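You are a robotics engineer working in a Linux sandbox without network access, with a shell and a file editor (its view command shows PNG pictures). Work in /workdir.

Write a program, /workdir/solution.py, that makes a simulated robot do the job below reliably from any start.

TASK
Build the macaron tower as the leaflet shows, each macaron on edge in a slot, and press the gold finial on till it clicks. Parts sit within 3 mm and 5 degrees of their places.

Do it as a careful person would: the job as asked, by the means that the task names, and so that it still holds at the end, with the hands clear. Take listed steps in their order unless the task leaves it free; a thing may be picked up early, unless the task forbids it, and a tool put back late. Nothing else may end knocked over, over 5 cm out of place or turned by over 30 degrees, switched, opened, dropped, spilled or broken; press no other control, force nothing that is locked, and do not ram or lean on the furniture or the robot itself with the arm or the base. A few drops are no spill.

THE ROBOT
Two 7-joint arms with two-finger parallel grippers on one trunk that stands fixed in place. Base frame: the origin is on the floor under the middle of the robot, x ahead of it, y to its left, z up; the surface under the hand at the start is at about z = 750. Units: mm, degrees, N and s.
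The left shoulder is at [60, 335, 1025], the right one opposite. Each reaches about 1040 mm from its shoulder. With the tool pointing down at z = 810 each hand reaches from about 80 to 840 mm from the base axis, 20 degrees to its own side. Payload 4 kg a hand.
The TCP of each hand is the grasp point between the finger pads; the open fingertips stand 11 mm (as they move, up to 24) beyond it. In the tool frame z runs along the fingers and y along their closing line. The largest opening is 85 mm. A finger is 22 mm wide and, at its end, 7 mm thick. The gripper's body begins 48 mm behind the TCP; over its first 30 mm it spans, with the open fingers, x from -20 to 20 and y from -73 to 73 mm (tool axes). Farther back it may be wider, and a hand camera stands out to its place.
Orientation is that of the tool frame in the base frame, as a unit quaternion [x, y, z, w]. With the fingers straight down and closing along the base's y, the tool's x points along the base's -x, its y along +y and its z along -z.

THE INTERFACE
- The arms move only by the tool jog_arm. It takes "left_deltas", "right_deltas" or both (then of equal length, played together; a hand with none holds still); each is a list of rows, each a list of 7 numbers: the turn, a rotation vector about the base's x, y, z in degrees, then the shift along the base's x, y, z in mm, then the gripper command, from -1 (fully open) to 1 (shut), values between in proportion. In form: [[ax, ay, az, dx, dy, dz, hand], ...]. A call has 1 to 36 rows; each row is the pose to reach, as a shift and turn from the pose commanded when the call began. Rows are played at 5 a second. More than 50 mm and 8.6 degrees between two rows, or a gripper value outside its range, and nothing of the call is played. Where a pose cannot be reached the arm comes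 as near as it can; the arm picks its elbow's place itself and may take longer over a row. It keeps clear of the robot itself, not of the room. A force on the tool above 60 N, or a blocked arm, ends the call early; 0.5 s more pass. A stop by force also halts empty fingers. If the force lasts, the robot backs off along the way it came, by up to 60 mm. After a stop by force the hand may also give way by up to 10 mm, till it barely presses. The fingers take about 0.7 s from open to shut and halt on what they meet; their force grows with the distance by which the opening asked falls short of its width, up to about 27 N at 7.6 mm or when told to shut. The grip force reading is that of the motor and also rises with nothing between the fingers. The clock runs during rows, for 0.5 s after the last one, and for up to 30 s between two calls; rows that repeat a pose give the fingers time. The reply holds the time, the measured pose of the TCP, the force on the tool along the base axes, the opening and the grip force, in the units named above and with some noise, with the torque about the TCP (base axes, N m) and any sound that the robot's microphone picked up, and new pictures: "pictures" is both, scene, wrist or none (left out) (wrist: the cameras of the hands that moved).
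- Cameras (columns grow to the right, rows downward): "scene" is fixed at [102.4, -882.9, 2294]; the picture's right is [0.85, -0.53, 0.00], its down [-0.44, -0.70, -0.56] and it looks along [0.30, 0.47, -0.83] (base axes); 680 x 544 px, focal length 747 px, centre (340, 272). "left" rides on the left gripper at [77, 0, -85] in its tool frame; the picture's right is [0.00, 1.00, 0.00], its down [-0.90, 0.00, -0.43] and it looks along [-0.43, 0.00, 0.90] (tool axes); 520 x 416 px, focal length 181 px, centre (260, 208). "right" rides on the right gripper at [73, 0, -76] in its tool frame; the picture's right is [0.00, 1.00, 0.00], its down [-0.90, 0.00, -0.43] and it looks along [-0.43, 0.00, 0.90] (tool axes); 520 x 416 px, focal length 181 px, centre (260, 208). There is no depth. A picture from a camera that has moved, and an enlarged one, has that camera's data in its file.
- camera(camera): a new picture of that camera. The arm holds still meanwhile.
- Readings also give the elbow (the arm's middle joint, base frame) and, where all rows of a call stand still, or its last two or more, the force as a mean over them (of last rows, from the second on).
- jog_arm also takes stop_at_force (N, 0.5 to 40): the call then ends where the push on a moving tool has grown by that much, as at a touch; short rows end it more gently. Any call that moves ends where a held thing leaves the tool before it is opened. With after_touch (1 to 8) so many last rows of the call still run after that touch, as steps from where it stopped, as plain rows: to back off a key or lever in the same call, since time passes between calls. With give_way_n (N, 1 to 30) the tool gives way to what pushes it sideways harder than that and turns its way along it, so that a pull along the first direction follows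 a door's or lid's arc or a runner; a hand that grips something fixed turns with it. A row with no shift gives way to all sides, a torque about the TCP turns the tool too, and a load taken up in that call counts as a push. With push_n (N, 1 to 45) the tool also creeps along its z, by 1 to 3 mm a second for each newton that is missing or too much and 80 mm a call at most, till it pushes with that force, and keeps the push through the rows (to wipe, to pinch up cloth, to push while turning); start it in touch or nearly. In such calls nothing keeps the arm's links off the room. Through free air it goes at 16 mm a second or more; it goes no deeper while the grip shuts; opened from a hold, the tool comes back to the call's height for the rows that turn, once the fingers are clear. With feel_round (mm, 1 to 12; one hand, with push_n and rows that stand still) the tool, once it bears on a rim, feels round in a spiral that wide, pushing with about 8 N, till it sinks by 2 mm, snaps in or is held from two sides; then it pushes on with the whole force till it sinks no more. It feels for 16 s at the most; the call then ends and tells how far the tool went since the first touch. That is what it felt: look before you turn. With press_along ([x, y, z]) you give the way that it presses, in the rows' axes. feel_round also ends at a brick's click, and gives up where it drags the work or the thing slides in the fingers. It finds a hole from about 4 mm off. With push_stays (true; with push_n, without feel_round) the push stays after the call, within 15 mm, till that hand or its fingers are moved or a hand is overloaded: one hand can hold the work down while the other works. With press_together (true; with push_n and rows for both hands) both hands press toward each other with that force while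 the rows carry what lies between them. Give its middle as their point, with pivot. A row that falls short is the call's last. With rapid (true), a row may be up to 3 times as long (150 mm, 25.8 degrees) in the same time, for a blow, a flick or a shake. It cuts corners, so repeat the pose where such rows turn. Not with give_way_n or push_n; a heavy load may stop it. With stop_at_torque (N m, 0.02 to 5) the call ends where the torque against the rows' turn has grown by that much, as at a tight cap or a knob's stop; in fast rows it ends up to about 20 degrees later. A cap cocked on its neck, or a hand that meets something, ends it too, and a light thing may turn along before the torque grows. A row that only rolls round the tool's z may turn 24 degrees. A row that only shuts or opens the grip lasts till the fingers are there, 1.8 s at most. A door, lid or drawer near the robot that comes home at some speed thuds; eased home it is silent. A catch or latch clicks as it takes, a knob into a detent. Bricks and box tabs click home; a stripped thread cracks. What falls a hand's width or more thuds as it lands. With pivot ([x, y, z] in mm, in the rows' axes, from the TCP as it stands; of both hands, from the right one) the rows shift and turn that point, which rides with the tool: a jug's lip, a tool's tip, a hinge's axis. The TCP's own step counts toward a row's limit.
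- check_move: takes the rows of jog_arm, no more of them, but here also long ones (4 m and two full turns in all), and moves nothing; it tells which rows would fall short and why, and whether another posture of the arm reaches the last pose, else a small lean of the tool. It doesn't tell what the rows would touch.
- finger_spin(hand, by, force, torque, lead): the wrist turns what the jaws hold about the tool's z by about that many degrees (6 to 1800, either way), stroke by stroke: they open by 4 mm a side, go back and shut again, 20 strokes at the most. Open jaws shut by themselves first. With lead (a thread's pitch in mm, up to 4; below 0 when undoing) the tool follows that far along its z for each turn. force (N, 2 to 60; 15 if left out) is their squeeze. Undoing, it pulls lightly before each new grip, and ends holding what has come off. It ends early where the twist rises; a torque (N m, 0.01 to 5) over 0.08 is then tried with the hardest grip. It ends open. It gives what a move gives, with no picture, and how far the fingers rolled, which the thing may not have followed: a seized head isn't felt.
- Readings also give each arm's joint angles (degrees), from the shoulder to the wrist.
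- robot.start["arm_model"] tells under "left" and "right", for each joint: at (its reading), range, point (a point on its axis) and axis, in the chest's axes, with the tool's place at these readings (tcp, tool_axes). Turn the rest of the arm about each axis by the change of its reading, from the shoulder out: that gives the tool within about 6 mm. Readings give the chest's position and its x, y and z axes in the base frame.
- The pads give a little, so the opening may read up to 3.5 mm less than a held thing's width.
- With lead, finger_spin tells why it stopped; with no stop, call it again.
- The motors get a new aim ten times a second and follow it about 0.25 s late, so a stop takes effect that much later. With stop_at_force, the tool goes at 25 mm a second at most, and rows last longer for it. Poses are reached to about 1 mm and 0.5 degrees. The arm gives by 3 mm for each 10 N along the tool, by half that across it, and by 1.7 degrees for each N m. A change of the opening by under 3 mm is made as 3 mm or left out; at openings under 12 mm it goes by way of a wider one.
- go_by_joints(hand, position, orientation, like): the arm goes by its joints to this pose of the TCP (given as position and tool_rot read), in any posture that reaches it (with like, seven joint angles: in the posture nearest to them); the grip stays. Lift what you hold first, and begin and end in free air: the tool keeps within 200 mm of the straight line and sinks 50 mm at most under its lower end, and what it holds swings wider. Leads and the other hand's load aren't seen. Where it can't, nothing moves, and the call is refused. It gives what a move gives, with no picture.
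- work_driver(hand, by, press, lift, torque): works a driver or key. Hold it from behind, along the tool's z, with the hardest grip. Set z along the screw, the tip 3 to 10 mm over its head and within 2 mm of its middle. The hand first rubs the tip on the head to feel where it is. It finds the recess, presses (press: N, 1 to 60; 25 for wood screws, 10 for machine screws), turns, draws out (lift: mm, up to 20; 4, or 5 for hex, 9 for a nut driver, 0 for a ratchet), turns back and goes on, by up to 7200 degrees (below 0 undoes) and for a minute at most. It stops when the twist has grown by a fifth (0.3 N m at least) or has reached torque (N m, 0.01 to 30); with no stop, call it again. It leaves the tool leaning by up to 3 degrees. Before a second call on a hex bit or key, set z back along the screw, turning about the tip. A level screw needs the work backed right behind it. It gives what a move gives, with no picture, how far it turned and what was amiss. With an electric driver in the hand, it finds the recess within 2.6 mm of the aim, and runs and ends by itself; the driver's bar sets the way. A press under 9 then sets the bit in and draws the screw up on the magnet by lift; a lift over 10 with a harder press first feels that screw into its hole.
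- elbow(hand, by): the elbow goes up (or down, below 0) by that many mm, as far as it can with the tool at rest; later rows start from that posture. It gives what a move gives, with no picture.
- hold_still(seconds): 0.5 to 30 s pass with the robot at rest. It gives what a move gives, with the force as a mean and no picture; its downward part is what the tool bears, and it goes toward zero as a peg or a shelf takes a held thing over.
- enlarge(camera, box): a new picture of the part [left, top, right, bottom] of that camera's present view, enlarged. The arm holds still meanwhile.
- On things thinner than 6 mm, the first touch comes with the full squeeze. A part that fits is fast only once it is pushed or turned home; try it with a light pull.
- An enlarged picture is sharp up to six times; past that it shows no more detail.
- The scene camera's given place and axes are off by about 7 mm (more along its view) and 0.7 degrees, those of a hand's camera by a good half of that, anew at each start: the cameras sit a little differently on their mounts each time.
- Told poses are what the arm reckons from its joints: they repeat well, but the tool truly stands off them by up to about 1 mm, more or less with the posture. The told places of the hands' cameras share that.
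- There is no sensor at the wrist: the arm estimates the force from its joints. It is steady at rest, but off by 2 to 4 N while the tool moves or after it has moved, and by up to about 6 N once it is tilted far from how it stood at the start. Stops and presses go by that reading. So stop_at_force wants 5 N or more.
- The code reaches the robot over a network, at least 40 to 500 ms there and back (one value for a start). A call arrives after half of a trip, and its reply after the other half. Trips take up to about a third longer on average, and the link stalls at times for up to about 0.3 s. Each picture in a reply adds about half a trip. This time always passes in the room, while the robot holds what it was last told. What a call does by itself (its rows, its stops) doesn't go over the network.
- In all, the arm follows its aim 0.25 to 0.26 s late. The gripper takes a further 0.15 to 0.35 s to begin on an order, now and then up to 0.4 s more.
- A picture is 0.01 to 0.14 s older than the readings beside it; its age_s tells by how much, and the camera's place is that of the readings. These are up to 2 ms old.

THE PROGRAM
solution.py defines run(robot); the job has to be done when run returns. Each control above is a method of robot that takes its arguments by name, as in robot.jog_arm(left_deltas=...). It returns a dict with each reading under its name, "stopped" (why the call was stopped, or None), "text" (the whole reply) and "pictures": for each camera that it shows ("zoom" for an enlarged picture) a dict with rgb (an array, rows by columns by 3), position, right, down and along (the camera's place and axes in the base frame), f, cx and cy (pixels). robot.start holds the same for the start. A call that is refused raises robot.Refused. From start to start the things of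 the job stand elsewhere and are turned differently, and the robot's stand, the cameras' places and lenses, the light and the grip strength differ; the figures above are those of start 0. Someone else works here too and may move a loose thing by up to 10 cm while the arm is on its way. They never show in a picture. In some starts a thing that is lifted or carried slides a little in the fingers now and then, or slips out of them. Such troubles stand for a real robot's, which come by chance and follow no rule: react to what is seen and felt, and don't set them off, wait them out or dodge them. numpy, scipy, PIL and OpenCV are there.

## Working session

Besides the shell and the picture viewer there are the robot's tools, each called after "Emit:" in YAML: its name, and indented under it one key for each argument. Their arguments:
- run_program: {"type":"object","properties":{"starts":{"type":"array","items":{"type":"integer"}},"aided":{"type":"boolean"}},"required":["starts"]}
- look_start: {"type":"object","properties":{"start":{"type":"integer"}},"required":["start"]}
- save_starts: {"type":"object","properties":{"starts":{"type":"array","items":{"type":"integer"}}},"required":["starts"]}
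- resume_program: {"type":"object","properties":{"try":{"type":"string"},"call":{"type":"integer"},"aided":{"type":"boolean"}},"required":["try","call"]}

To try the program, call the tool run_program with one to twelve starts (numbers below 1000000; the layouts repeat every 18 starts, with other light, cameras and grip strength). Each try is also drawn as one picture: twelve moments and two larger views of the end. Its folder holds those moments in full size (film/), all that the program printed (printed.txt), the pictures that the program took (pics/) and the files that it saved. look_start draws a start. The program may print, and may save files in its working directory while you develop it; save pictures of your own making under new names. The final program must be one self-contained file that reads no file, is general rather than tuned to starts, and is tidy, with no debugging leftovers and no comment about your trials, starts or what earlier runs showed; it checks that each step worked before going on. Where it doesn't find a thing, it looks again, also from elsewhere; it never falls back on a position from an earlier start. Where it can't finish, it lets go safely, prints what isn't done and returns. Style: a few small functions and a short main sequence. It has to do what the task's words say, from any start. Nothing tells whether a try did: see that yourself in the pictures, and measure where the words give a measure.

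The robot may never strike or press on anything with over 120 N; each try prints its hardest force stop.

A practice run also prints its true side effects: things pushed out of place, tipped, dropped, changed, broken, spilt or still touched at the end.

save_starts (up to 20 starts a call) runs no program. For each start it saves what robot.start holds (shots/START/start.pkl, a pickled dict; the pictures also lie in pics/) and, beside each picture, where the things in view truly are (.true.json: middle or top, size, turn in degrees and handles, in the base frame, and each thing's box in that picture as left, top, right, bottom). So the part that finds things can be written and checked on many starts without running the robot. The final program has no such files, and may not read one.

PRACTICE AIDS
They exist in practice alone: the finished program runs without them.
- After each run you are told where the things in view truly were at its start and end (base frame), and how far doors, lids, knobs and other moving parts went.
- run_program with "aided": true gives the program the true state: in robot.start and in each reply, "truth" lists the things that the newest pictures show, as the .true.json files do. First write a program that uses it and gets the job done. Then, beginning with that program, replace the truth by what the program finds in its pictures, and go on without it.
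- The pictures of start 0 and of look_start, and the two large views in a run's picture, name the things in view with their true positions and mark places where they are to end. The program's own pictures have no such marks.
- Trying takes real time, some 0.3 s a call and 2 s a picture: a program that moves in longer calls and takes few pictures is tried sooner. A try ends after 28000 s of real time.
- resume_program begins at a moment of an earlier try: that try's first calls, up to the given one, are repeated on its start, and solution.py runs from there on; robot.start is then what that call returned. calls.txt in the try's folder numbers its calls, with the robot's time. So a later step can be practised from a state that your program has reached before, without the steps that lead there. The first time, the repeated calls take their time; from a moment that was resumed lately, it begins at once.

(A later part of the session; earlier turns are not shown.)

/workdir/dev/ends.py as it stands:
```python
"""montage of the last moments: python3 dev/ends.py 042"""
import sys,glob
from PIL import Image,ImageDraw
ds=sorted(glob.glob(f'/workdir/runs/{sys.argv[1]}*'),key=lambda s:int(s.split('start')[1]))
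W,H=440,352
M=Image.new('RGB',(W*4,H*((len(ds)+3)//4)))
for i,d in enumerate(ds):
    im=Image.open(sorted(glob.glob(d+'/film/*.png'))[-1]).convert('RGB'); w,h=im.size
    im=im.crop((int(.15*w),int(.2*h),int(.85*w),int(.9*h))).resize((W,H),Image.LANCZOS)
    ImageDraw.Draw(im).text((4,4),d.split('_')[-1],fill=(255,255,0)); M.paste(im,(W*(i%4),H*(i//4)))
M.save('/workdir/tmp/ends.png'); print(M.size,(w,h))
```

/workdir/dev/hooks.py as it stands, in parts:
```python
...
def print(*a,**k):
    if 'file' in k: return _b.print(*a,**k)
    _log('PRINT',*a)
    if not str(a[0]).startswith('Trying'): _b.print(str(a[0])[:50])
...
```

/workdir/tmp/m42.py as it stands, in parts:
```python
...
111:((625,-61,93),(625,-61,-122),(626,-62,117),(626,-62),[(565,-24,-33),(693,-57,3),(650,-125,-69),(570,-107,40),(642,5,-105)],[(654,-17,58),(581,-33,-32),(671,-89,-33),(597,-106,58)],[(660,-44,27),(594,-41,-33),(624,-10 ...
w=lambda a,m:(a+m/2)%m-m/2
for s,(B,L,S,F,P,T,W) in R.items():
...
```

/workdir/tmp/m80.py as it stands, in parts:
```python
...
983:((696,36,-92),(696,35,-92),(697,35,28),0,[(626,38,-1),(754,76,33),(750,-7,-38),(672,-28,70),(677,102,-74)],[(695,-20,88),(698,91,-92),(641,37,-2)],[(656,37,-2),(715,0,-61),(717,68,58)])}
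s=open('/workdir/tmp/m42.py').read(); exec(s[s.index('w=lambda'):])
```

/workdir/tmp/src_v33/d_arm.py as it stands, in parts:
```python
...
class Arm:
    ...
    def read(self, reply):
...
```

Emit:
run_program:
  starts: [432,433,434,435,436,437,438,439,440,441,442,443]

```text
start 432: the program ran to its end; ended at 1138 s after 906 calls; force stops 0; side effects: none; picture: runs/082_start432/film.png
truly, at the start (base frame, mm): tower base middle [640.0, -13.0, 773.0], turned -80.0 degrees; tower column middle [435.0, 233.0, 776.0], turned -133.0 degrees; large tier middle [768.0, 252.0, 768.0], turned -90.0 degrees; tower column middle [521.0, -397.0, 776.0], turned -154.0 degrees; small tier middle [753.0, -338.0, 768.0], turned -76.0 degrees; purple macaron middle [559.0, 274.0, 780.0], turned 3.0 degrees; purple macaron middle [483.0, -258.0, 780.0], turned 11.0 degrees; purple macaron middle [639.0, 162.0, 780.0], turned 3.0 degrees; purple macaron middle [545.0, -187.0, 780.0], turned 11.0 degrees; purple macaron middle [565.0, 159.0, 780.0], turned 3.0 degrees; teal macaron middle [556.0, -244.0, 780.0], turned 11.0 degrees; teal macaron middle [562.0, 216.0, 780.0], turned 3.0 degrees; teal macaron middle [633.0, 278.0, 780.0], turned 3.0 degrees; teal macaron middle [494.0, -315.0, 780.0], turned 11.0 degrees; white macaron middle [473.0, -201.0, 780.0], turned 11.0 degrees; white macaron middle [636.0, 220.0, 780.0], turned 3.0 degrees
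truly, at the end (base frame, mm): tower base middle [640.0, -13.0, 773.0], turned -80.0 degrees; tower column middle [641.0, -14.0, 874.0], turned -44.0 degrees; large tier middle [640.0, -14.0, 842.0], turned -79.0 degrees; tower column middle [640.0, -13.0, 810.0], turned -117.0 degrees; small tier middle [641.0, -13.0, 906.0], turned -78.0 degrees; purple macaron middle [701.0, -44.0, 784.0], turned -26.0 degrees; purple macaron middle [608.0, 48.0, 784.0], turned -63.0 degrees; purple macaron middle [630.0, -83.0, 784.0], turned 82.0 degrees; purple macaron middle [571.0, -25.0, 784.0], turned 10.0 degrees; teal macaron middle [650.0, -65.0, 848.0], turned 101.0 degrees; teal macaron middle [631.0, 38.0, 848.0], turned -79.0 degrees; teal macaron middle [589.0, -24.0, 848.0], turned 11.0 degrees; teal macaron middle [692.0, -5.0, 848.0], turned 11.0 degrees; white macaron middle [603.0, -21.0, 912.0], turned 12.0 degrees; white macaron middle [668.0, -44.0, 912.0], turned -48.0 degrees; white macaron middle [653.0, 26.0, 912.0], turned 72.0 degrees
Trying again: the small tier slipped out of the fingers.
The tower is built.

start 433: the program ran to its end; ended at 1098 s after 909 calls; force stops 0; side effects: none; picture: runs/082_start433/film.png
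truly, at the start (base frame, mm): tower base middle [510.0, -61.0, 773.0], turned -98.0 degrees; tower column middle [471.0, 127.0, 776.0], turned -66.0 degrees; large tier middle [834.0, 288.0, 768.0], turned 123.0 degrees; tower column middle [409.0, -442.0, 776.0], turned 105.0 degrees; small tier middle [745.0, -240.0, 768.0], turned 100.0 degrees; purple macaron middle [551.0, 210.0, 780.0], turned 9.0 degrees; purple macaron middle [481.0, -307.0, 780.0], turned 20.0 degrees; purple macaron middle [641.0, 107.0, 780.0], turned 9.0 degrees; purple macaron middle [531.0, -227.0, 780.0], turned 20.0 degrees; purple macaron middle [568.0, 95.0, 780.0], turned 9.0 degrees; teal macaron middle [550.0, -281.0, 780.0], turned 20.0 degrees; teal macaron middle [560.0, 153.0, 780.0], turned 9.0 degrees; teal macaron middle [624.0, 221.0, 780.0], turned 9.0 degrees; teal macaron middle [501.0, -361.0, 780.0], turned 20.0 degrees; white macaron middle [461.0, -252.0, 780.0], turned 20.0 degrees; white macaron middle [633.0, 164.0, 780.0], turned 9.0 degrees
truly, at the end (base frame, mm): tower base middle [510.0, -61.0, 773.0], turned -98.0 degrees; tower column middle [510.0, -61.0, 810.0], turned -32.0 degrees; large tier middle [510.0, -60.0, 842.0], turned -9.0 degrees; tower column middle [510.0, -61.0, 874.0], turned 109.0 degrees; small tier middle [511.0, -60.0, 906.0], turned 143.0 degrees; purple macaron middle [479.0, -125.0, 784.0], turned 64.0 degrees; purple macaron middle [498.0, 9.0, 784.0], turned -80.0 degrees; purple macaron middle [559.0, -109.0, 784.0], turned -44.0 degrees; purple macaron middle [439.0, -51.0, 784.0], turned -7.0 degrees; teal macaron middle [563.0, -69.0, 848.0], turned -8.0 degrees; teal macaron middle [456.0, -51.0, 848.0], turned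 -10.0 degrees; teal macaron middle [519.0, -8.0, 848.0], turned -100.0 degrees; teal macaron middle [502.0, -115.0, 848.0], turned 80.0 degrees; white macaron middle [535.0, -27.0, 912.0], turned 53.0 degrees; white macaron middle [527.0, -98.0, 912.0], turned -67.0 degrees; white macaron middle [470.0, -55.0, 912.0], turned -7.0 degrees
Trying again: the finial slipped out of the fingers.
The tower is built.

start 434: the program ran to its end; ended at 1065 s after 912 calls; force stops 0; side effects: none; picture: runs/082_start434/film.png
truly, at the start (base frame, mm): tower base middle [690.0, 49.0, 773.0], turned -176.0 degrees; tower column middle [523.0, 388.0, 776.0], turned 75.0 degrees; large tier middle [833.0, 389.0, 768.0], turned 18.0 degrees; tower column middle [402.0, -264.0, 776.0], turned -7.0 degrees; small tier middle [854.0, -261.0, 768.0], turned 154.0 degrees; purple macaron middle [553.0, 318.0, 780.0], turned 0.0 degrees; purple macaron middle [557.0, -190.0, 780.0], turned -33.0 degrees; purple macaron middle [627.0, 202.0, 780.0], turned 0.0 degrees; purple macaron middle [650.0, -181.0, 780.0], turned -33.0 degrees; purple macaron middle [553.0, 202.0, 780.0], turned 0.0 degrees; teal macaron middle [619.0, -229.0, 780.0], turned -33.0 degrees; teal macaron middle [553.0, 260.0, 780.0], turned 0.0 degrees; teal macaron middle [627.0, 318.0, 780.0], turned 0.0 degrees; teal macaron middle [525.0, -238.0, 780.0], turned -33.0 degrees; white macaron middle [588.0, -141.0, 780.0], turned -33.0 degrees; white macaron middle [627.0, 260.0, 780.0], turned 0.0 degrees
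truly, at the end (base frame, mm): tower base middle [690.0, 49.0, 773.0], turned -176.0 degrees; large tier middle [690.0, 49.0, 842.0], turned -14.0 degrees; small tier middle [691.0, 49.0, 906.0], turned 136.0 degrees; purple macaron middle [686.0, 118.0, 784.0], turned -86.0 degrees; purple macaron middle [653.0, -9.0, 784.0], turned 58.0 degrees; purple macaron middle [623.0, 66.0, 784.0], turned -13.0 degrees; teal macaron middle [677.0, -5.0, 848.0], turned 76.0 degrees; teal macaron middle [639.0, 61.0, 848.0], turned -14.0 degrees; teal macaron middle [703.0, 103.0, 848.0], turned 76.0 degrees; white macaron middle [717.0, 77.0, 912.0], turned 46.0 degrees; white macaron middle [702.0, 12.0, 912.0], turned -74.0 degrees; white macaron middle [653.0, 58.0, 912.0], turned -14.0 degrees; tower finial middle [691.0, 49.0, 941.0], turned -104.0 degrees; macaron rack middle [590.0, 260.0, 763.0], turned -90.0 degrees; macaron rack middle [588.0, -209.0, 763.0], turned -123.0 degrees
Trying again: the fingers missed the large tier.
The tower is built.

start 435: the program ran to its end; ended at 1281 s after 864 calls; force stops 0; side effects: none; picture: runs/082_start435/film.png
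truly, at the start (base frame, mm): tower base middle [625.0, -61.0, 773.0], turned 93.0 degrees; tower column middle [508.0, 101.0, 776.0], turned 44.0 degrees; large tier middle [876.0, 292.0, 768.0], turned -11.0 degrees; tower column middle [502.0, -448.0, 776.0], turned -142.0 degrees; small tier middle [684.0, -271.0, 768.0], turned 75.0 degrees; purple macaron middle [598.0, 213.0, 780.0], turned -3.0 degrees; purple macaron middle [456.0, -290.0, 780.0], turned 4.0 degrees; purple macaron middle [667.0, 93.0, 780.0], turned -3.0 degrees; purple macaron middle [526.0, -227.0, 780.0], turned 4.0 degrees; purple macaron middle [593.0, 97.0, 780.0], turned -3.0 degrees; teal macaron middle [530.0, -285.0, 780.0], turned 4.0 degrees; teal macaron middle [595.0, 155.0, 780.0], turned -3.0 degrees; teal macaron middle [672.0, 209.0, 780.0], turned -3.0 degrees; teal macaron middle [461.0, -348.0, 780.0], turned 4.0 degrees; white macaron middle [452.0, -232.0, 780.0], turned 4.0 degrees; white macaron middle [669.0, 151.0, 780.0], turned -3.0 degrees
truly, at the end (base frame, mm): tower base middle [625.0, -61.0, 773.0], turned 93.0 degrees; large tier middle [625.0, -61.0, 842.0], turned -33.0 degrees; small tier middle [625.0, -61.0, 906.0], turned 118.0 degrees; purple macaron middle [567.0, -24.0, 784.0], turned -33.0 degrees; purple macaron middle [569.0, -106.0, 784.0], turned 40.0 degrees; purple macaron middle [650.0, -126.0, 784.0], turned -69.0 degrees; teal macaron middle [581.0, -32.0, 848.0], turned -33.0 degrees; teal macaron middle [669.0, -90.0, 848.0], turned -33.0 degrees; teal macaron middle [596.0, -105.0, 848.0], turned 57.0 degrees; white macaron middle [660.0, -44.0, 912.0], turned 28.0 degrees; white macaron middle [593.0, -41.0, 912.0], turned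 -32.0 degrees; white macaron middle [624.0, -100.0, 912.0], turned 88.0 degrees; tower finial middle [625.0, -61.0, 941.0], turned -24.0 degrees; macaron rack middle [493.0, -288.0, 763.0], turned -86.0 degrees
The tower is built.

start 436: the program ran to its end; ended at 1152 s after 975 calls; force stops 0; side effects: none; picture: runs/082_start436/film.png
truly, at the start (base frame, mm): tower base middle [574.0, -3.0, 773.0], turned -100.0 degrees; tower column middle [739.0, 282.0, 776.0], turned -176.0 degrees; large tier middle [815.0, 93.0, 768.0], turned -79.0 degrees; tower column middle [676.0, -419.0, 776.0], turned 96.0 degrees; small tier middle [798.0, -327.0, 768.0], turned -75.0 degrees; purple macaron middle [594.0, 298.0, 780.0], turned -7.0 degrees; purple macaron middle [566.0, -221.0, 780.0], turned -2.0 degrees; purple macaron middle [653.0, 174.0, 780.0], turned -7.0 degrees; purple macaron middle [642.0, -165.0, 780.0], turned -2.0 degrees; purple macaron middle [580.0, 183.0, 780.0], turned -7.0 degrees; teal macaron middle [640.0, -223.0, 780.0], turned -2.0 degrees; teal macaron middle [587.0, 241.0, 780.0], turned -7.0 degrees; teal macaron middle [668.0, 289.0, 780.0], turned -7.0 degrees; teal macaron middle [564.0, -278.0, 780.0], turned -2.0 degrees; white macaron middle [568.0, -163.0, 780.0], turned -2.0 degrees; white macaron middle [660.0, 231.0, 780.0], turned -7.0 degrees
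truly, at the end (base frame, mm): tower base middle [574.0, -3.0, 773.0], turned -100.0 degrees; large tier middle [575.0, -2.0, 842.0], turned -101.0 degrees; small tier middle [575.0, -2.0, 906.0], turned 20.0 degrees; purple macaron middle [541.0, -64.0, 784.0], turned 62.0 degrees; purple macaron middle [622.0, -54.0, 784.0], turned -46.0 degrees; purple macaron middle [504.0, 10.0, 784.0], turned -11.0 degrees; teal macaron middle [564.0, -55.0, 848.0], turned 79.0 degrees; teal macaron middle [523.0, 8.0, 848.0], turned -11.0 degrees; teal macaron middle [629.0, -13.0, 848.0], turned -11.0 degrees; white macaron middle [535.0, 4.0, 912.0], turned -8.0 degrees; white macaron middle [590.0, -41.0, 912.0], turned -70.0 degrees; white macaron middle [601.0, 30.0, 912.0], turned 50.0 degrees; tower finial middle [575.0, -2.0, 941.0], turned -143.0 degrees; macaron rack middle [603.0, -222.0, 763.0], turned -92.0 degrees; macaron rack middle [624.0, 236.0, 763.0], turned -97.0 degrees
Trying again: the finial slipped out of the fingers.
Trying again: the finial slipped out of the fingers.
The tower is built.

start 437: the program ran to its end; ended at 923 s after 812 calls; force stops 0; side effects: none; picture: runs/082_start437/film.png
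truly, at the start (base frame, mm): tower base middle [649.0, 0.0, 773.0], turned -86.0 degrees; tower column middle [478.0, 115.0, 776.0], turned 92.0 degrees; large tier middle [807.0, 357.0, 768.0], turned 156.0 degrees; tower column middle [727.0, -179.0, 776.0], turned -166.0 degrees; small tier middle [774.0, -359.0, 768.0], turned 1.0 degrees; purple macaron middle [569.0, 290.0, 780.0], turned -10.0 degrees; purple macaron middle [464.0, -243.0, 780.0], turned 18.0 degrees; purple macaron middle [621.0, 163.0, 780.0], turned -10.0 degrees; purple macaron middle [516.0, -165.0, 780.0], turned 18.0 degrees; purple macaron middle [548.0, 176.0, 780.0], turned -10.0 degrees; teal macaron middle [534.0, -221.0, 780.0], turned 18.0 degrees; teal macaron middle [558.0, 233.0, 780.0], turned -10.0 degrees; teal macaron middle [642.0, 277.0, 780.0], turned -10.0 degrees; teal macaron middle [481.0, -298.0, 780.0], turned 18.0 degrees; white macaron middle [446.0, -188.0, 780.0], turned 18.0 degrees; white macaron middle [631.0, 220.0, 780.0], turned -10.0 degrees
truly, at the end (base frame, mm): tower base middle [649.0, 0.0, 773.0], turned -86.0 degrees; large tier middle [650.0, 1.0, 842.0], turned 93.0 degrees; small tier middle [650.0, 1.0, 906.0], turned 32.0 degrees; purple macaron middle [707.0, -36.0, 784.0], turned -32.0 degrees; purple macaron middle [632.0, -66.0, 784.0], turned 76.0 degrees; purple macaron middle [579.0, -4.0, 784.0], turned 3.0 degrees; teal macaron middle [702.0, 4.0, 848.0], turned 3.0 degrees; teal macaron middle [597.0, -3.0, 848.0], turned 3.0 degrees; teal macaron middle [652.0, -52.0, 848.0], turned 93.0 degrees; white macaron middle [611.0, 0.0, 912.0], turned 2.0 degrees; white macaron middle [672.0, -33.0, 912.0], turned -58.0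 degrees; white macaron middle [667.0, 36.0, 912.0], turned 62.0 degrees; tower finial middle [650.0, 1.0, 941.0], turned -91.0 degrees; macaron rack middle [499.0, -231.0, 763.0], turned -72.0 degrees; macaron rack middle [595.0, 227.0, 763.0], turned -100.0 degrees
The tower is built.

start 438: the program ran to its end; ended at 1142 s after 875 calls; force stops 0; side effects: none; picture: runs/082_start438/film.png
truly, at the start (base frame, mm): tower base middle [654.0, 44.0, 773.0], turned -91.0 degrees; tower column middle [480.0, 49.0, 776.0], turned -98.0 degrees; large tier middle [778.0, 384.0, 768.0], turned 99.0 degrees; tower column middle [386.0, -331.0, 776.0], turned -59.0 degrees; small tier middle [740.0, -155.0, 768.0], turned -94.0 degrees; purple macaron middle [480.0, 328.0, 780.0], turned -18.0 degrees; purple macaron middle [499.0, -172.0, 780.0], turned -4.0 degrees; purple macaron middle [514.0, 195.0, 780.0], turned -18.0 degrees; purple macaron middle [577.0, -119.0, 780.0], turned -4.0 degrees; purple macaron middle [444.0, 218.0, 780.0], turned -18.0 degrees; teal macaron middle [573.0, -177.0, 780.0], turned -4.0 degrees; teal macaron middle [462.0, 273.0, 780.0], turned -18.0 degrees; teal macaron middle [550.0, 305.0, 780.0], turned -18.0 degrees; teal macaron middle [495.0, -230.0, 780.0], turned -4.0 degrees; white macaron middle [503.0, -114.0, 780.0], turned -4.0 degrees; white macaron middle [532.0, 250.0, 780.0], turned -18.0 degrees
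truly, at the end (base frame, mm): tower base middle [654.0, 44.0, 773.0], turned -91.0 degrees; large tier middle [654.0, 44.0, 842.0], turned 90.0 degrees; small tier middle [654.0, 44.0, 906.0], turned -91.0 degrees; purple macaron middle [585.0, 45.0, 784.0], turned -1.0 degrees; purple macaron middle [709.0, 3.0, 784.0], turned -37.0 degrees; purple macaron middle [632.0, -21.0, 784.0], turned 71.0 degrees; purple macaron middle [634.0, 110.0, 784.0], turned -73.0 degrees; teal macaron middle [601.0, 44.0, 848.0], turned 0.0 degrees; teal macaron middle [653.0, -11.0, 848.0], turned 90.0 degrees; white macaron middle [674.0, 78.0, 912.0], turned 59.0 degrees; white macaron middle [673.0, 7.0, 912.0], turned -61.0 degrees; white macaron middle [613.0, 45.0, 912.0], turned -1.0 degrees; tower finial middle [654.0, 44.0, 941.0], turned 6.0 degrees; macaron rack middle [497.0, 262.0, 763.0], turned -108.0 degrees; macaron rack middle [536.0, -176.0, 763.0], turned -94.0 degrees
Trying again: the finial slipped out of the fingers.
The tower is built.

start 439: the program ran to its end; ended at 1090 s after 944 calls; force stops 0; side effects: none; picture: runs/082_start439/film.png
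truly, at the start (base frame, mm): tower base middle [612.0, -49.0, 773.0], turned -89.0 degrees; tower column middle [528.0, 335.0, 776.0], turned -113.0 degrees; large tier middle [801.0, 275.0, 768.0], turned -24.0 degrees; tower column middle [698.0, -550.0, 776.0], turned 13.0 degrees; small tier middle [828.0, -391.0, 768.0], turned -135.0 degrees; purple macaron middle [532.0, 230.0, 780.0], turned -10.0 degrees; purple macaron middle [451.0, -298.0, 780.0], turned 34.0 degrees; purple macaron middle [584.0, 103.0, 780.0], turned -10.0 degrees; purple macaron middle [480.0, -208.0, 780.0], turned 34.0 degrees; purple macaron middle [512.0, 116.0, 780.0], turned -10.0 degrees; teal macaron middle [513.0, -256.0, 780.0], turned 34.0 degrees; teal macaron middle [522.0, 173.0, 780.0], turned -10.0 degrees; teal macaron middle [605.0, 217.0, 780.0], turned -10.0 degrees; teal macaron middle [484.0, -346.0, 780.0], turned 34.0 degrees; white macaron middle [419.0, -250.0, 780.0], turned 34.0 degrees; white macaron middle [595.0, 160.0, 780.0], turned -10.0 degrees
truly, at the end (base frame, mm): tower base middle [612.0, -49.0, 773.0], turned -89.0 degrees; large tier middle [613.0, -49.0, 842.0], turned -90.0 degrees; small tier middle [613.0, -48.0, 906.0], turned -88.0 degrees; purple macaron middle [669.0, -88.0, 784.0], turned -35.0 degrees; purple macaron middle [592.0, -115.0, 784.0], turned 73.0 degrees; purple macaron middle [590.0, 17.0, 784.0], turned -71.0 degrees; purple macaron middle [669.0, -6.0, 784.0], turned 37.0 degrees; purple macaron middle [543.0, -50.0, 784.0], turned 0.0 degrees; teal macaron middle [560.0, -48.0, 848.0], turned 0.0 degrees; teal macaron middle [613.0, 4.0, 848.0], turned -90.0 degrees; teal macaron middle [668.0, -49.0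, 848.0], turned 1.0 degrees; white macaron middle [633.0, -12.0, 912.0], turned 62.0 degrees; white macaron middle [635.0, -83.0, 912.0], turned -58.0 degrees; white macaron middle [574.0, -50.0, 912.0], turned 2.0 degrees; tower finial middle [613.0, -48.0, 941.0], turned 91.0 degrees; macaron rack middle [482.0, -277.0, 763.0], turned -56.0 degrees
Trying again: the fingers missed the large tier.
The tower is built.

start 440: the program ran to its end; ended at 1076 s after 839 calls; force stops 0; side effects: none; picture: runs/082_start440/film.png
truly, at the start (base frame, mm): tower base middle [701.0, 37.0, 773.0], turned 82.0 degrees; tower column middle [410.0, 263.0, 776.0], turned -82.0 degrees; large tier middle [586.0, 476.0, 768.0], turned 12.0 degrees; tower column middle [592.0, -204.0, 776.0], turned -41.0 degrees; small tier middle [884.0, -275.0, 768.0], turned 98.0 degrees; purple macaron middle [536.0, 310.0, 780.0], turned 13.0 degrees; purple macaron middle [453.0, -69.0, 780.0], turned 9.0 degrees; purple macaron middle [635.0, 214.0, 780.0], turned 13.0 degrees; purple macaron middle [517.0, 0.0, 780.0], turned 9.0 degrees; purple macaron middle [563.0, 197.0, 780.0], turned 13.0 degrees; teal macaron middle [526.0, -58.0, 780.0], turned 9.0 degrees; teal macaron middle [550.0, 254.0, 780.0], turned 13.0 degrees; teal macaron middle [608.0, 327.0, 780.0], turned 13.0 degrees; teal macaron middle [462.0, -127.0, 780.0], turned 9.0 degrees; white macaron middle [444.0, -12.0, 780.0], turned 9.0 degrees; white macaron middle [622.0, 271.0, 780.0], turned 13.0 degrees
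truly, at the end (base frame, mm): tower base middle [701.0, 37.0, 773.0], turned 82.0 degrees; large tier middle [701.0, 36.0, 842.0], turned -62.0 degrees; small tier middle [700.0, 36.0, 906.0], turned 177.0 degrees; purple macaron middle [652.0, 85.0, 784.0], turned -44.0 degrees; purple macaron middle [640.0, 6.0, 784.0], turned 28.0 degrees; purple macaron middle [731.0, 99.0, 784.0], turned 64.0 degrees; teal macaron middle [749.0, 62.0, 848.0], turned 27.0 degrees; teal macaron middle [676.0, 83.0, 848.0], turned -62.0 degrees; teal macaron middle [654.0, 12.0, 848.0], turned 28.0 degrees; white macaron middle [703.0, 77.0, 912.0], turned 87.0 degrees; white macaron middle [732.0, 15.0, 912.0], turned -33.0 degrees; white macaron middle [665.0, 19.0, 912.0], turned 27.0 degrees; tower finial middle [700.0, 36.0, 941.0], turned 110.0 degrees; macaron rack middle [586.0, 261.0, 763.0], turned -77.0 degrees
The tower is built.

start 441: the program ran to its end; ended at 1086 s after 926 calls; force stops 0; side effects: none; picture: runs/082_start441/film.png
truly, at the start (base frame, mm): tower base middle [595.0, -15.0, 773.0], turned 88.0 degrees; tower column middle [687.0, 387.0, 776.0], turned -25.0 degrees; large tier middle [865.0, 342.0, 768.0], turned -82.0 degrees; tower column middle [489.0, -381.0, 776.0], turned 93.0 degrees; small tier middle [769.0, -319.0, 768.0], turned 5.0 degrees; purple macaron middle [572.0, 286.0, 780.0], turned 4.0 degrees; purple macaron middle [527.0, -257.0, 780.0], turned -5.0 degrees; purple macaron middle [653.0, 175.0, 780.0], turned 4.0 degrees; purple macaron middle [606.0, -207.0, 780.0], turned -5.0 degrees; purple macaron middle [579.0, 170.0, 780.0], turned 4.0 degrees; teal macaron middle [601.0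, -264.0, 780.0], turned -5.0 degrees; teal macaron middle [576.0, 228.0, 780.0], turned 4.0 degrees; teal macaron middle [646.0, 291.0, 780.0], turned 4.0 degrees; teal macaron middle [522.0, -315.0, 780.0], turned -5.0 degrees; white macaron middle [533.0, -200.0, 780.0], turned -5.0 degrees; white macaron middle [649.0, 233.0, 780.0], turned 4.0 degrees
truly, at the end (base frame, mm): tower base middle [595.0, -15.0, 773.0], turned 88.0 degrees; large tier middle [596.0, -15.0, 842.0], turned -147.0 degrees; small tier middle [596.0, -16.0, 906.0], turned 65.0 degrees; purple macaron middle [540.0, 28.0, 784.0], turned -38.0 degrees; purple macaron middle [614.0, -83.0, 784.0], turned 106.0 degrees; purple macaron middle [620.0, 51.0, 784.0], turned -111.0 degrees; purple macaron middle [538.0, -53.0, 784.0], turned 35.0 degrees; teal macaron middle [568.0, 29.0, 848.0], turned -57.0 degrees; teal macaron middle [551.0, -45.0, 848.0], turned 33.0 degrees; white macaron middle [631.0, -31.0, 912.0], turned -25.0 degrees; white macaron middle [592.0, 24.0, 912.0], turned -84.0 degrees; white macaron middle [565.0, -39.0, 912.0], turned 36.0 degrees; tower finial middle [596.0, -16.0, 941.0], turned 151.0 degrees; macaron rack middle [564.0, -261.0, 763.0], turned -95.0 degrees; macaron rack middle [612.0, 230.0, 763.0], turned -86.0 degrees
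Trying again: the finial slipped out of the fingers.
The tower is built.

start 442: the program ran to its end; ended at 1084 s after 899 calls; force stops 0; side effects: none; picture: runs/082_start442/film.png
truly, at the start (base frame, mm): tower base middle [722.0, 45.0, 773.0], turned -94.0 degrees; tower column middle [639.0, 414.0, 776.0], turned 11.0 degrees; large tier middle [834.0, 386.0, 768.0], turned -86.0 degrees; tower column middle [592.0, -365.0, 776.0], turned -100.0 degrees; small tier middle [850.0, -330.0, 768.0], turned -143.0 degrees; purple macaron middle [554.0, 308.0, 780.0], turned 15.0 degrees; purple macaron middle [554.0, -213.0, 780.0], turned -3.0 degrees; purple macaron middle [655.0, 215.0, 780.0], turned 15.0 degrees; purple macaron middle [630.0, -159.0, 780.0], turned -3.0 degrees; purple macaron middle [584.0, 196.0, 780.0], turned 15.0 degrees; teal macaron middle [628.0, -217.0, 780.0], turned -3.0 degrees; teal macaron middle [569.0, 252.0, 780.0], turned 15.0 degrees; teal macaron middle [625.0, 327.0, 780.0], turned 15.0 degrees; teal macaron middle [551.0, -271.0, 780.0], turned -3.0 degrees; white macaron middle [556.0, -155.0, 780.0], turned -3.0 degrees; white macaron middle [640.0, 271.0, 780.0], turned 15.0 degrees
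truly, at the end (base frame, mm): tower base middle [722.0, 45.0, 773.0], turned -94.0 degrees; large tier middle [722.0, 45.0, 842.0], turned -94.0 degrees; small tier middle [722.0, 44.0, 906.0], turned -91.0 degrees; purple macaron middle [653.0, 50.0, 784.0], turned -4.0 degrees; purple macaron middle [782.0, 84.0, 784.0], turned 32.0 degrees; purple macaron middle [704.0, 112.0, 784.0], turned -75.0 degrees; purple macaron middle [696.0, -21.0, 784.0], turned 68.0 degrees; teal macaron middle [725.0, 99.0, 848.0], turned 86.0 degrees; teal macaron middle [666.0, 48.0, 848.0], turned -4.0 degrees; white macaron middle [682.0, 45.0, 912.0], turned -1.0 degrees; white macaron middle [741.0, 10.0, 912.0], turned -62.0 degrees; white macaron middle [744.0, 79.0, 912.0], turned 59.0 degrees; tower finial middle [722.0, 44.0, 941.0], turned 145.0 degrees; macaron rack middle [604.0, 262.0, 763.0], turned -75.0 degrees; macaron rack middle [591.0, -217.0, 763.0], turned -93.0 degrees
The tower is built.

start 443: the program ran to its end; ended at 1134 s after 902 calls; force stops 0; side effects: none; picture: runs/082_start443/film.png
truly, at the start (base frame, mm): tower base middle [696.0, 36.0, 773.0], turned -92.0 degrees; tower column middle [814.0, 424.0, 776.0], turned -82.0 degrees; large tier middle [857.0, 292.0, 768.0], turned -89.0 degrees; tower column middle [666.0, -437.0, 776.0], turned 85.0 degrees; small tier middle [867.0, -319.0, 768.0], turned 2.0 degrees; purple macaron middle [644.0, 343.0, 780.0], turned -10.0 degrees; purple macaron middle [653.0, -180.0, 780.0], turned 0.0 degrees; purple macaron middle [697.0, 216.0, 780.0], turned -10.0 degrees; purple macaron middle [727.0, -122.0, 780.0], turned 0.0 degrees; purple macaron middle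 [624.0, 229.0, 780.0], turned -10.0 degrees; teal macaron middle [727.0, -180.0, 780.0], turned 0.0 degrees; teal macaron middle [634.0, 286.0, 780.0], turned -10.0 degrees; teal macaron middle [717.0, 331.0, 780.0], turned -10.0 degrees; teal macaron middle [653.0, -238.0, 780.0], turned 0.0 degrees; white macaron middle [653.0, -122.0, 780.0], turned 0.0 degrees; white macaron middle [707.0, 274.0, 780.0], turned -10.0 degrees
truly, at the end (base frame, mm): tower base middle [696.0, 36.0, 773.0], turned -92.0 degrees; large tier middle [697.0, 36.0, 842.0], turned -92.0 degrees; small tier middle [697.0, 37.0, 906.0], turned 28.0 degrees; purple macaron middle [627.0, 39.0, 784.0], turned -2.0 degrees; purple macaron middle [671.0, -30.0, 784.0], turned 69.0 degrees; purple macaron middle [750.0, -6.0, 784.0], turned -38.0 degrees; teal macaron middle [694.0, -18.0, 848.0], turned 88.0 degrees; teal macaron middle [751.0, 34.0, 848.0], turned -2.0 degrees; teal macaron middle [641.0, 39.0, 848.0], turned -2.0 degrees; white macaron middle [718.0, 71.0, 912.0], turned 57.0 degrees; white macaron middle [716.0, 2.0, 912.0], turned -62.0 degrees; white macaron middle [658.0, 38.0, 912.0], turned -2.0 degrees; tower finial middle [697.0, 37.0, 941.0], turned 34.0 degrees
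Trying again: the finial is not where it was.
The tower is built.
```

```bash
cd /workdir && cat > tmp/m82.py <<'E'
import numpy as np
R={432:((640,-13,-80),(640,-14,-79),(641,-13,-78),0,[(701,-44,-26),(608,48,-63),(630,-83,82),(571,-25,10)],[(650,-65,101),(631,38,-79),(589,-24,11),(692,-5,11)],[(603,-21,12),(668,-44,-48),(653,26,72)]),
433:((510,-61,-98),(510,-60,-9),(511,-60,143),0,[(479,-125,64),(498,9,-80),(559,-109,-44),(439,-51,-7)],[(563,-69,-8),(456,-51,-10),(519,-8,-100),(502,-115,80)],[(535,-27,53),(527,-98,-67),(470,-55,-7)]),
434:((690,49,-176),(690,49,-14),(691,49,136),0,[(686,118,-86),(653,-9,58),(623,66,-13)],[(677,-5,76),(639,61,-14),(703,103,76)],[(717,77,46),(702,12,-74),(653,58,-14)]),
435:((625,-61,93),(625,-61,-33),(625,-61,118),0,[(567,-24,-33),(569,-106,40),(650,-126,-69)],[(581,-32,-33),(669,-90,-33),(596,-105,57)],[(660,-44,28),(593,-41,-32),(624,-100,88)]),
436:((574,-3,-100),(575,-2,-101),(575,-2,20),0,[(541,-64,62),(622,-54,-46),(504,10,-11)],[(564,-55,79),(523,8,-11),(629,-13,-11)],[(535,4,-8),(590,-41,-70),(601,30,50)]),
437:((649,0,-86),(650,1,93),(650,1,32),0,[(707,-36,-32),(632,-66,76),(579,-4,3)],[(702,4,3),(597,-3,3),(652,-52,93)],[(611,0,2),(672,-33,-58),(667,36,62)]),
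438:((654,44,-91),(654,44,90),(654,44,-91),0,[(585,45,-1),(709,3,-37),(632,-21,71),(634,110,-73)],[(601,44,0),(653,-11,90)],[(674,78,59),(673,7,-61),(613,45,-1)]),
439:((612,-49,-89),(613,-49,-90),(613,-48,-88),0,[(669,-88,-35),(592,-115,73),(590,17,-71),(669,-6,37),(543,-50,0)],[(560,-48,0),(613,4,-90),(668,-49,1)],[(633,-12,62),(635,-83,-58),(574,-50,2)]),
440:((701,37,82),(701,36,-62),(700,36,177),0,[(652,85,-44),(640,6,28),(731,99,64)],[(749,62,27),(676,83,-62),(654,12,28)],[(703,77,87),(732,15,-33),(665,19,27)]),
441:((595,-15,88),(596,-15,-147),(596,-16,65),0,[(540,28,-38),(614,-83,106),(620,51,-111),(538,-53,35)],[(568,29,-57),(551,-45,33)],[(631,-31,-25),(592,24,-84),(565,-39,36)]),
442:((722,45,-94),(722,45,-94),(722,44,-91),0,[(653,50,-4),(782,84,32),(704,112,-75),(696,-21,68)],[(725,99,86),(666,48,-4)],[(682,45,-1),(741,10,-62),(744,79,59)]),
443:((696,36,-92),(697,36,-92),(697,37,28),0,[(627,39,-2),(671,-30,69),(750,-6,-38)],[(694,-18,88),(751,34,-2),(641,39,-2)],[(718,71,57),(716,2,-62),(658,38,-2)])}
s=open('/workdir/tmp/m42.py').read(); exec(s[s.index('w=lambda'):])
print(np.mean([np.subtract(v[1][:2],v[0][:2]) for v in R.values()],0),np.mean([np.subtract(v[2][:2],v[0][:2]) for v in R.values()],0))
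E
python3 tmp/m82.py | sed 's/np.float64//g'; python3 dev/ends.py 082
```

```text
432 macaron vs own slot 2.0  vs base 2.7  turn 2 | tiers off axis [(1.0), (1.0)] turn 1.0 2.0
433 macaron vs own slot 1.7  vs base 2.5  turn 2 | tiers off axis [(1.0), (1.4)] turn -1.0 1.0
434 macaron vs own slot 1.9  vs base 1.9  turn 1 | tiers off axis [(0.0), (1.0)] turn 0.0 0.0
435 macaron vs own slot 2.3  vs base 2.4  turn 1 | tiers off axis [(0.0), (0.0)] turn 0.0 1.0
436 macaron vs own slot 1.9  vs base 2.7  turn 2 | tiers off axis [(1.4), (1.4)] turn -1.0 0.0
437 macaron vs own slot 1.9  vs base 3.4  turn 2 | tiers off axis [(1.4), (1.4)] turn -1.0 -2.0
438 macaron vs own slot 2.1  vs base 2.1  turn 1 | tiers off axis [(0.0), (0.0)] turn 1.0 0.0
439 macaron vs own slot 1.4  vs base 2.8  turn 1 | tiers off axis [(1.0), (1.4)] turn -1.0 1.0
440 macaron vs own slot 2.0  vs base 3.0  turn 1 | tiers off axis [(1.0), (1.4)] turn 0.0 -1.0
441 macaron vs own slot 2.3  vs base 3.6  turn 2 | tiers off axis [(1.0), (1.4)] turn -1.0 1.0
442 macaron vs own slot 2.3  vs base 2.8  turn 3 | tiers off axis [(0.0), (1.0)] turn 0.0 3.0
443 macaron vs own slot 2.3  vs base 2.1  turn 1 | tiers off axis [(1.0), (1.4)] turn 0.0 0.0
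[0.41666667 0.08333333] [0.58333333 0.16666667]
(1760, 1056) (640, 400)
```

View /workdir/tmp/ends.png

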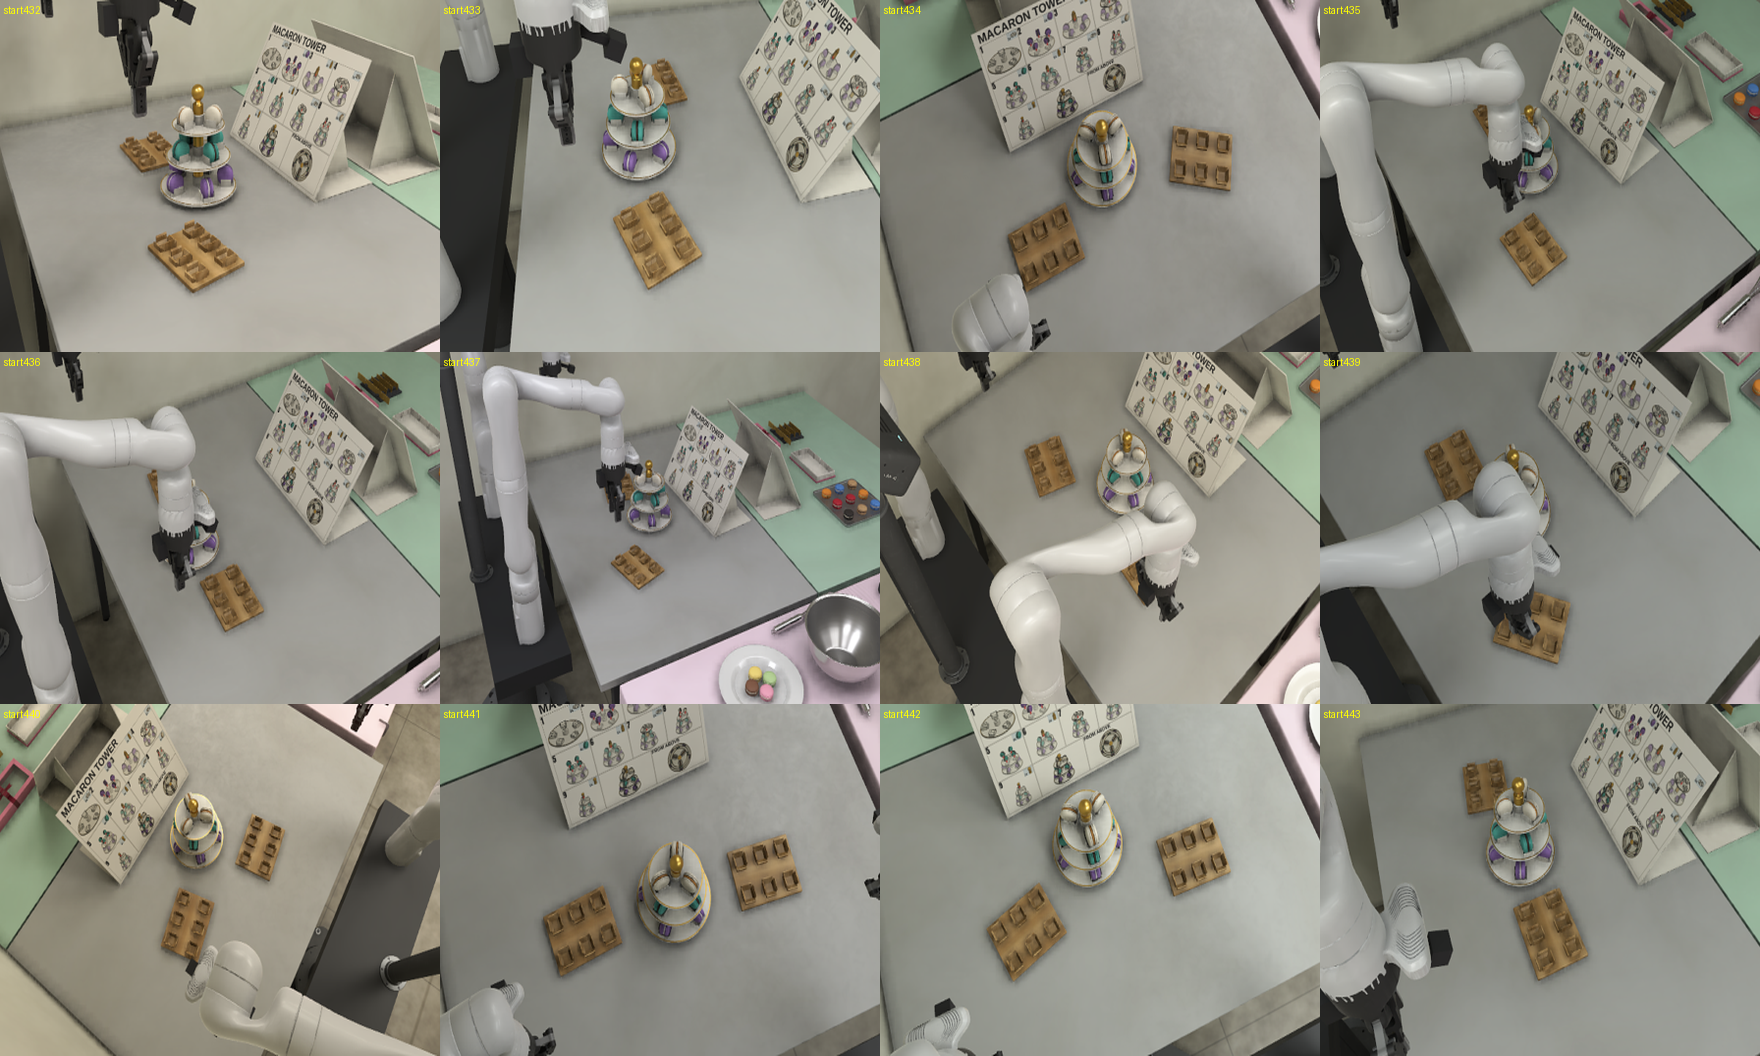

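```bash
cd /workdir && ls runs/082_start433/pics | tail -4; head -c 600 runs/082_start433/pics/$(ls runs/082_start433/pics | grep json | tail -1); echo; for s in 433 436 438 441; do echo == $s; awk '{print $1":"substr($4,1,4)}' runs/082_start$s/calls.txt | tail -n 230 | sed 's/[0-9]*:jog_/j/; s/[0-9]*:enla/e/; s/:came/C/; s/[0-9]*:go_b/G/; s/[0-9]*:elbo/E/; s/:hold/H/' | tr '\n' ' '; echo; done; cat dev/slides.py | head -20; grep -l 'slipped' runs/0[5-8]*/printed.txt | wc -l; cat runs/0[5-8]*/printed.txt | grep slipped | sort | uniq -c
```

```text
950_right.json
950_right.png
951_zoom.json
951_zoom.png
{"position": [568.2, -106.3, 1146.4], "right": [-0.5896, -0.8076, -0.0051], "down": [-0.656, 0.4752, 0.5863], "along": [-0.4711, 0.349, -0.8101], "f": 1080.5, "cx": 227.1, "cy": 533.7, "age_s": 0.029}
== 433
j j 682H 683H 684H 685H j 687C e j j j E j E 695C e 697C e j j 701C e j j j j j 708C e 710C e G G j j 716C e j j j j j 723H 724H 725H 726H j j 729H 730H 731H 732H j 734C e j j j E 740C e 742C e j j 746C e j j j j j 753C e 755C e E G j j 761C e j j j j j 768C e E j j E j E j 777H 778H 779H 780H 781C e E j G 786C e 788C e e e e G G 795C e e G 799C G G 802C G 804C e G j 808C e j G j 813C e j G j j 819C e j j j j j 826C e j G j 831C e j j j j j G G j j 842C e j j j j j 849C e j j j j E j E j j 860C e j j j j j G G j j 871C e j j j j j 878C e j j 882C e 884C e j j 888C e j j 892C e j j j 897C e j G j j j j j j j G j 
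== 436
e 747C e j j 751C e j j j j j 758C e 760C e G G j j 766C e j j j j j 773C e j 776H 777H 778H 779H 780C e G G 784C e 786C e e e e G G 793C e G 796C G G 799C G 801C G G j 805C e j G j 810C e j G j j 816C e j j j j j 823C e j j j E j E 831C e j j j j j G G j j 842C e j j j j j 849C e j j j j E j E j E j E j 863H 864H 865H 866H 867C e j G 871C e 873C e e e e G G 880C G 882C G G 885C e G 888C G j 891C e j G j 896C e j G j j 902C e j j j j j 909C e j j j j E j E j E j j j 923C e j j j j j G j j 933C e j j j j j 940C e j j j j E 947C e 949C e j j 953C e j j 957C e j j j 962C e E j G j j j j j j j G j 
== 438
646C e j j j j j 653H 654H 655H 656H j 658C e j j 662C e 664C e j j 668C e j j j j j 675C e 677C e G G j j 683C e j j j j j 690H 691H 692H 693H j j 696H 697H 698H 699H j 701C e j j j E 707C e 709C e j j 713C e j j j j j 720C e 722C e G G j j 728C e j j j j j 735H 736H 737H 738H j j 741H 742H 743H 744H j 746C e j j j E j E 754C e 756C e j j 760C e j j j j j 767C e 769C e G j j 774C e j j j j j E j E j 785H 786H 787H 788H j G G 792C e 794C e e e e G 800C G 802C G G 805C G 807C e G j 811C e j G j 816C e j G j j 822C e j j j j j 829C e j j j j j E j E j E j E j E 845C e 847C e j j 851C e j j 855C e j j j 860C e j G j j G j j j j j j j G j 
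== 441
697H 698H j j 701H 702H 703H 704H j 706C e j j j E j E 714C e 716C e j j 720C e j j j j j 727C e 729C e G G j j 735C e j j j j j 742H 743H 744H 745H j j 748H 749H 750H 751H j 753C e j j 757C e 759C e j j 763C e j j j j j 770C e 772C e G j j 777C e j j j j j 784C e j G j 789C e j j j j j G G j j 800C e j j j j j 807C e j G j 812C e j j j j j G G j j 823C e j j j j j 830C e j 833H 834H 835H 836H 837C e j G 841C e 843C e e e e G G 850C e G 853C G G 856C G 858C G G j 862C e j G j 867C e j G G j j 874C e j j j j j 881C e j j j j E j E j E j E j E j E 898C e 900C e j j 904C e j j 908C e j j j 913C e E j G j j j j j j j G j 
import glob,re,sys,numpy as np
for fn in sorted(sum([glob.glob(f'/workdir/runs/{a}*/log.txt') for a in sys.argv[1:]],[])):
    out=[]; last=None; pos=None; path=0; t0=0; ch=''
    for l in open(fn):
        m=re.match(r'(\d+)s #(\d+) +(jog|go_) (\w) \[([^]]*)\] F \[[^]]*\] gap (\S+) (\S+)',l)
        if m:
            p=np.array(m.group(5).split(),float)
            if pos is not None: path+=np.linalg.norm(p-pos)
            pos=p; how=m.group(3); t=int(m.group(1))
        if ' CHOOSE ' in l: ch=re.search(r'depth (\S+)',l).group(1); first=True
        if ' LOWER ' in l and first: path=0; t0=t; first=False
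        m=re.search(r'#(\d+) FIT check_grip (\S+) \d+ d \[([^]]*)\] (\w+)',l)
        if m:
            d=np.array(m.group(3).split(),float)
            if float(m.group(2))>.55 and (np.linalg.norm(d[:3])>3.2 or np.linalg.norm(d[3:])>(4.5 if m.group(4) in('large','small') else 7)): out.append(f"#{m.group(1)} {m.group(4)[:4]} {m.group(2)} {np.round(d).astype(int).tolist()} p{path:.0f}".replace(', ',','))
        m=re.search(r'#(\d+) TROUBLE the (\w+).* slipped',l)
        if m: out.append(f"#{m.group(1)} SLIP {m.group(2)} {how} z{pos[2]:.0f} p{path:.0f} t{t-t0} dep{ch}")
    if out: print(fn.split('/')[3],' | '.join(out))
23
     17 Trying again: the column slipped out of the fingers.
      9 Trying again: the finial slipped out of the fingers.
      4 Trying again: the large tier slipped out of the fingers.
      5 Trying again: the small tier slipped out of the fingers.
```

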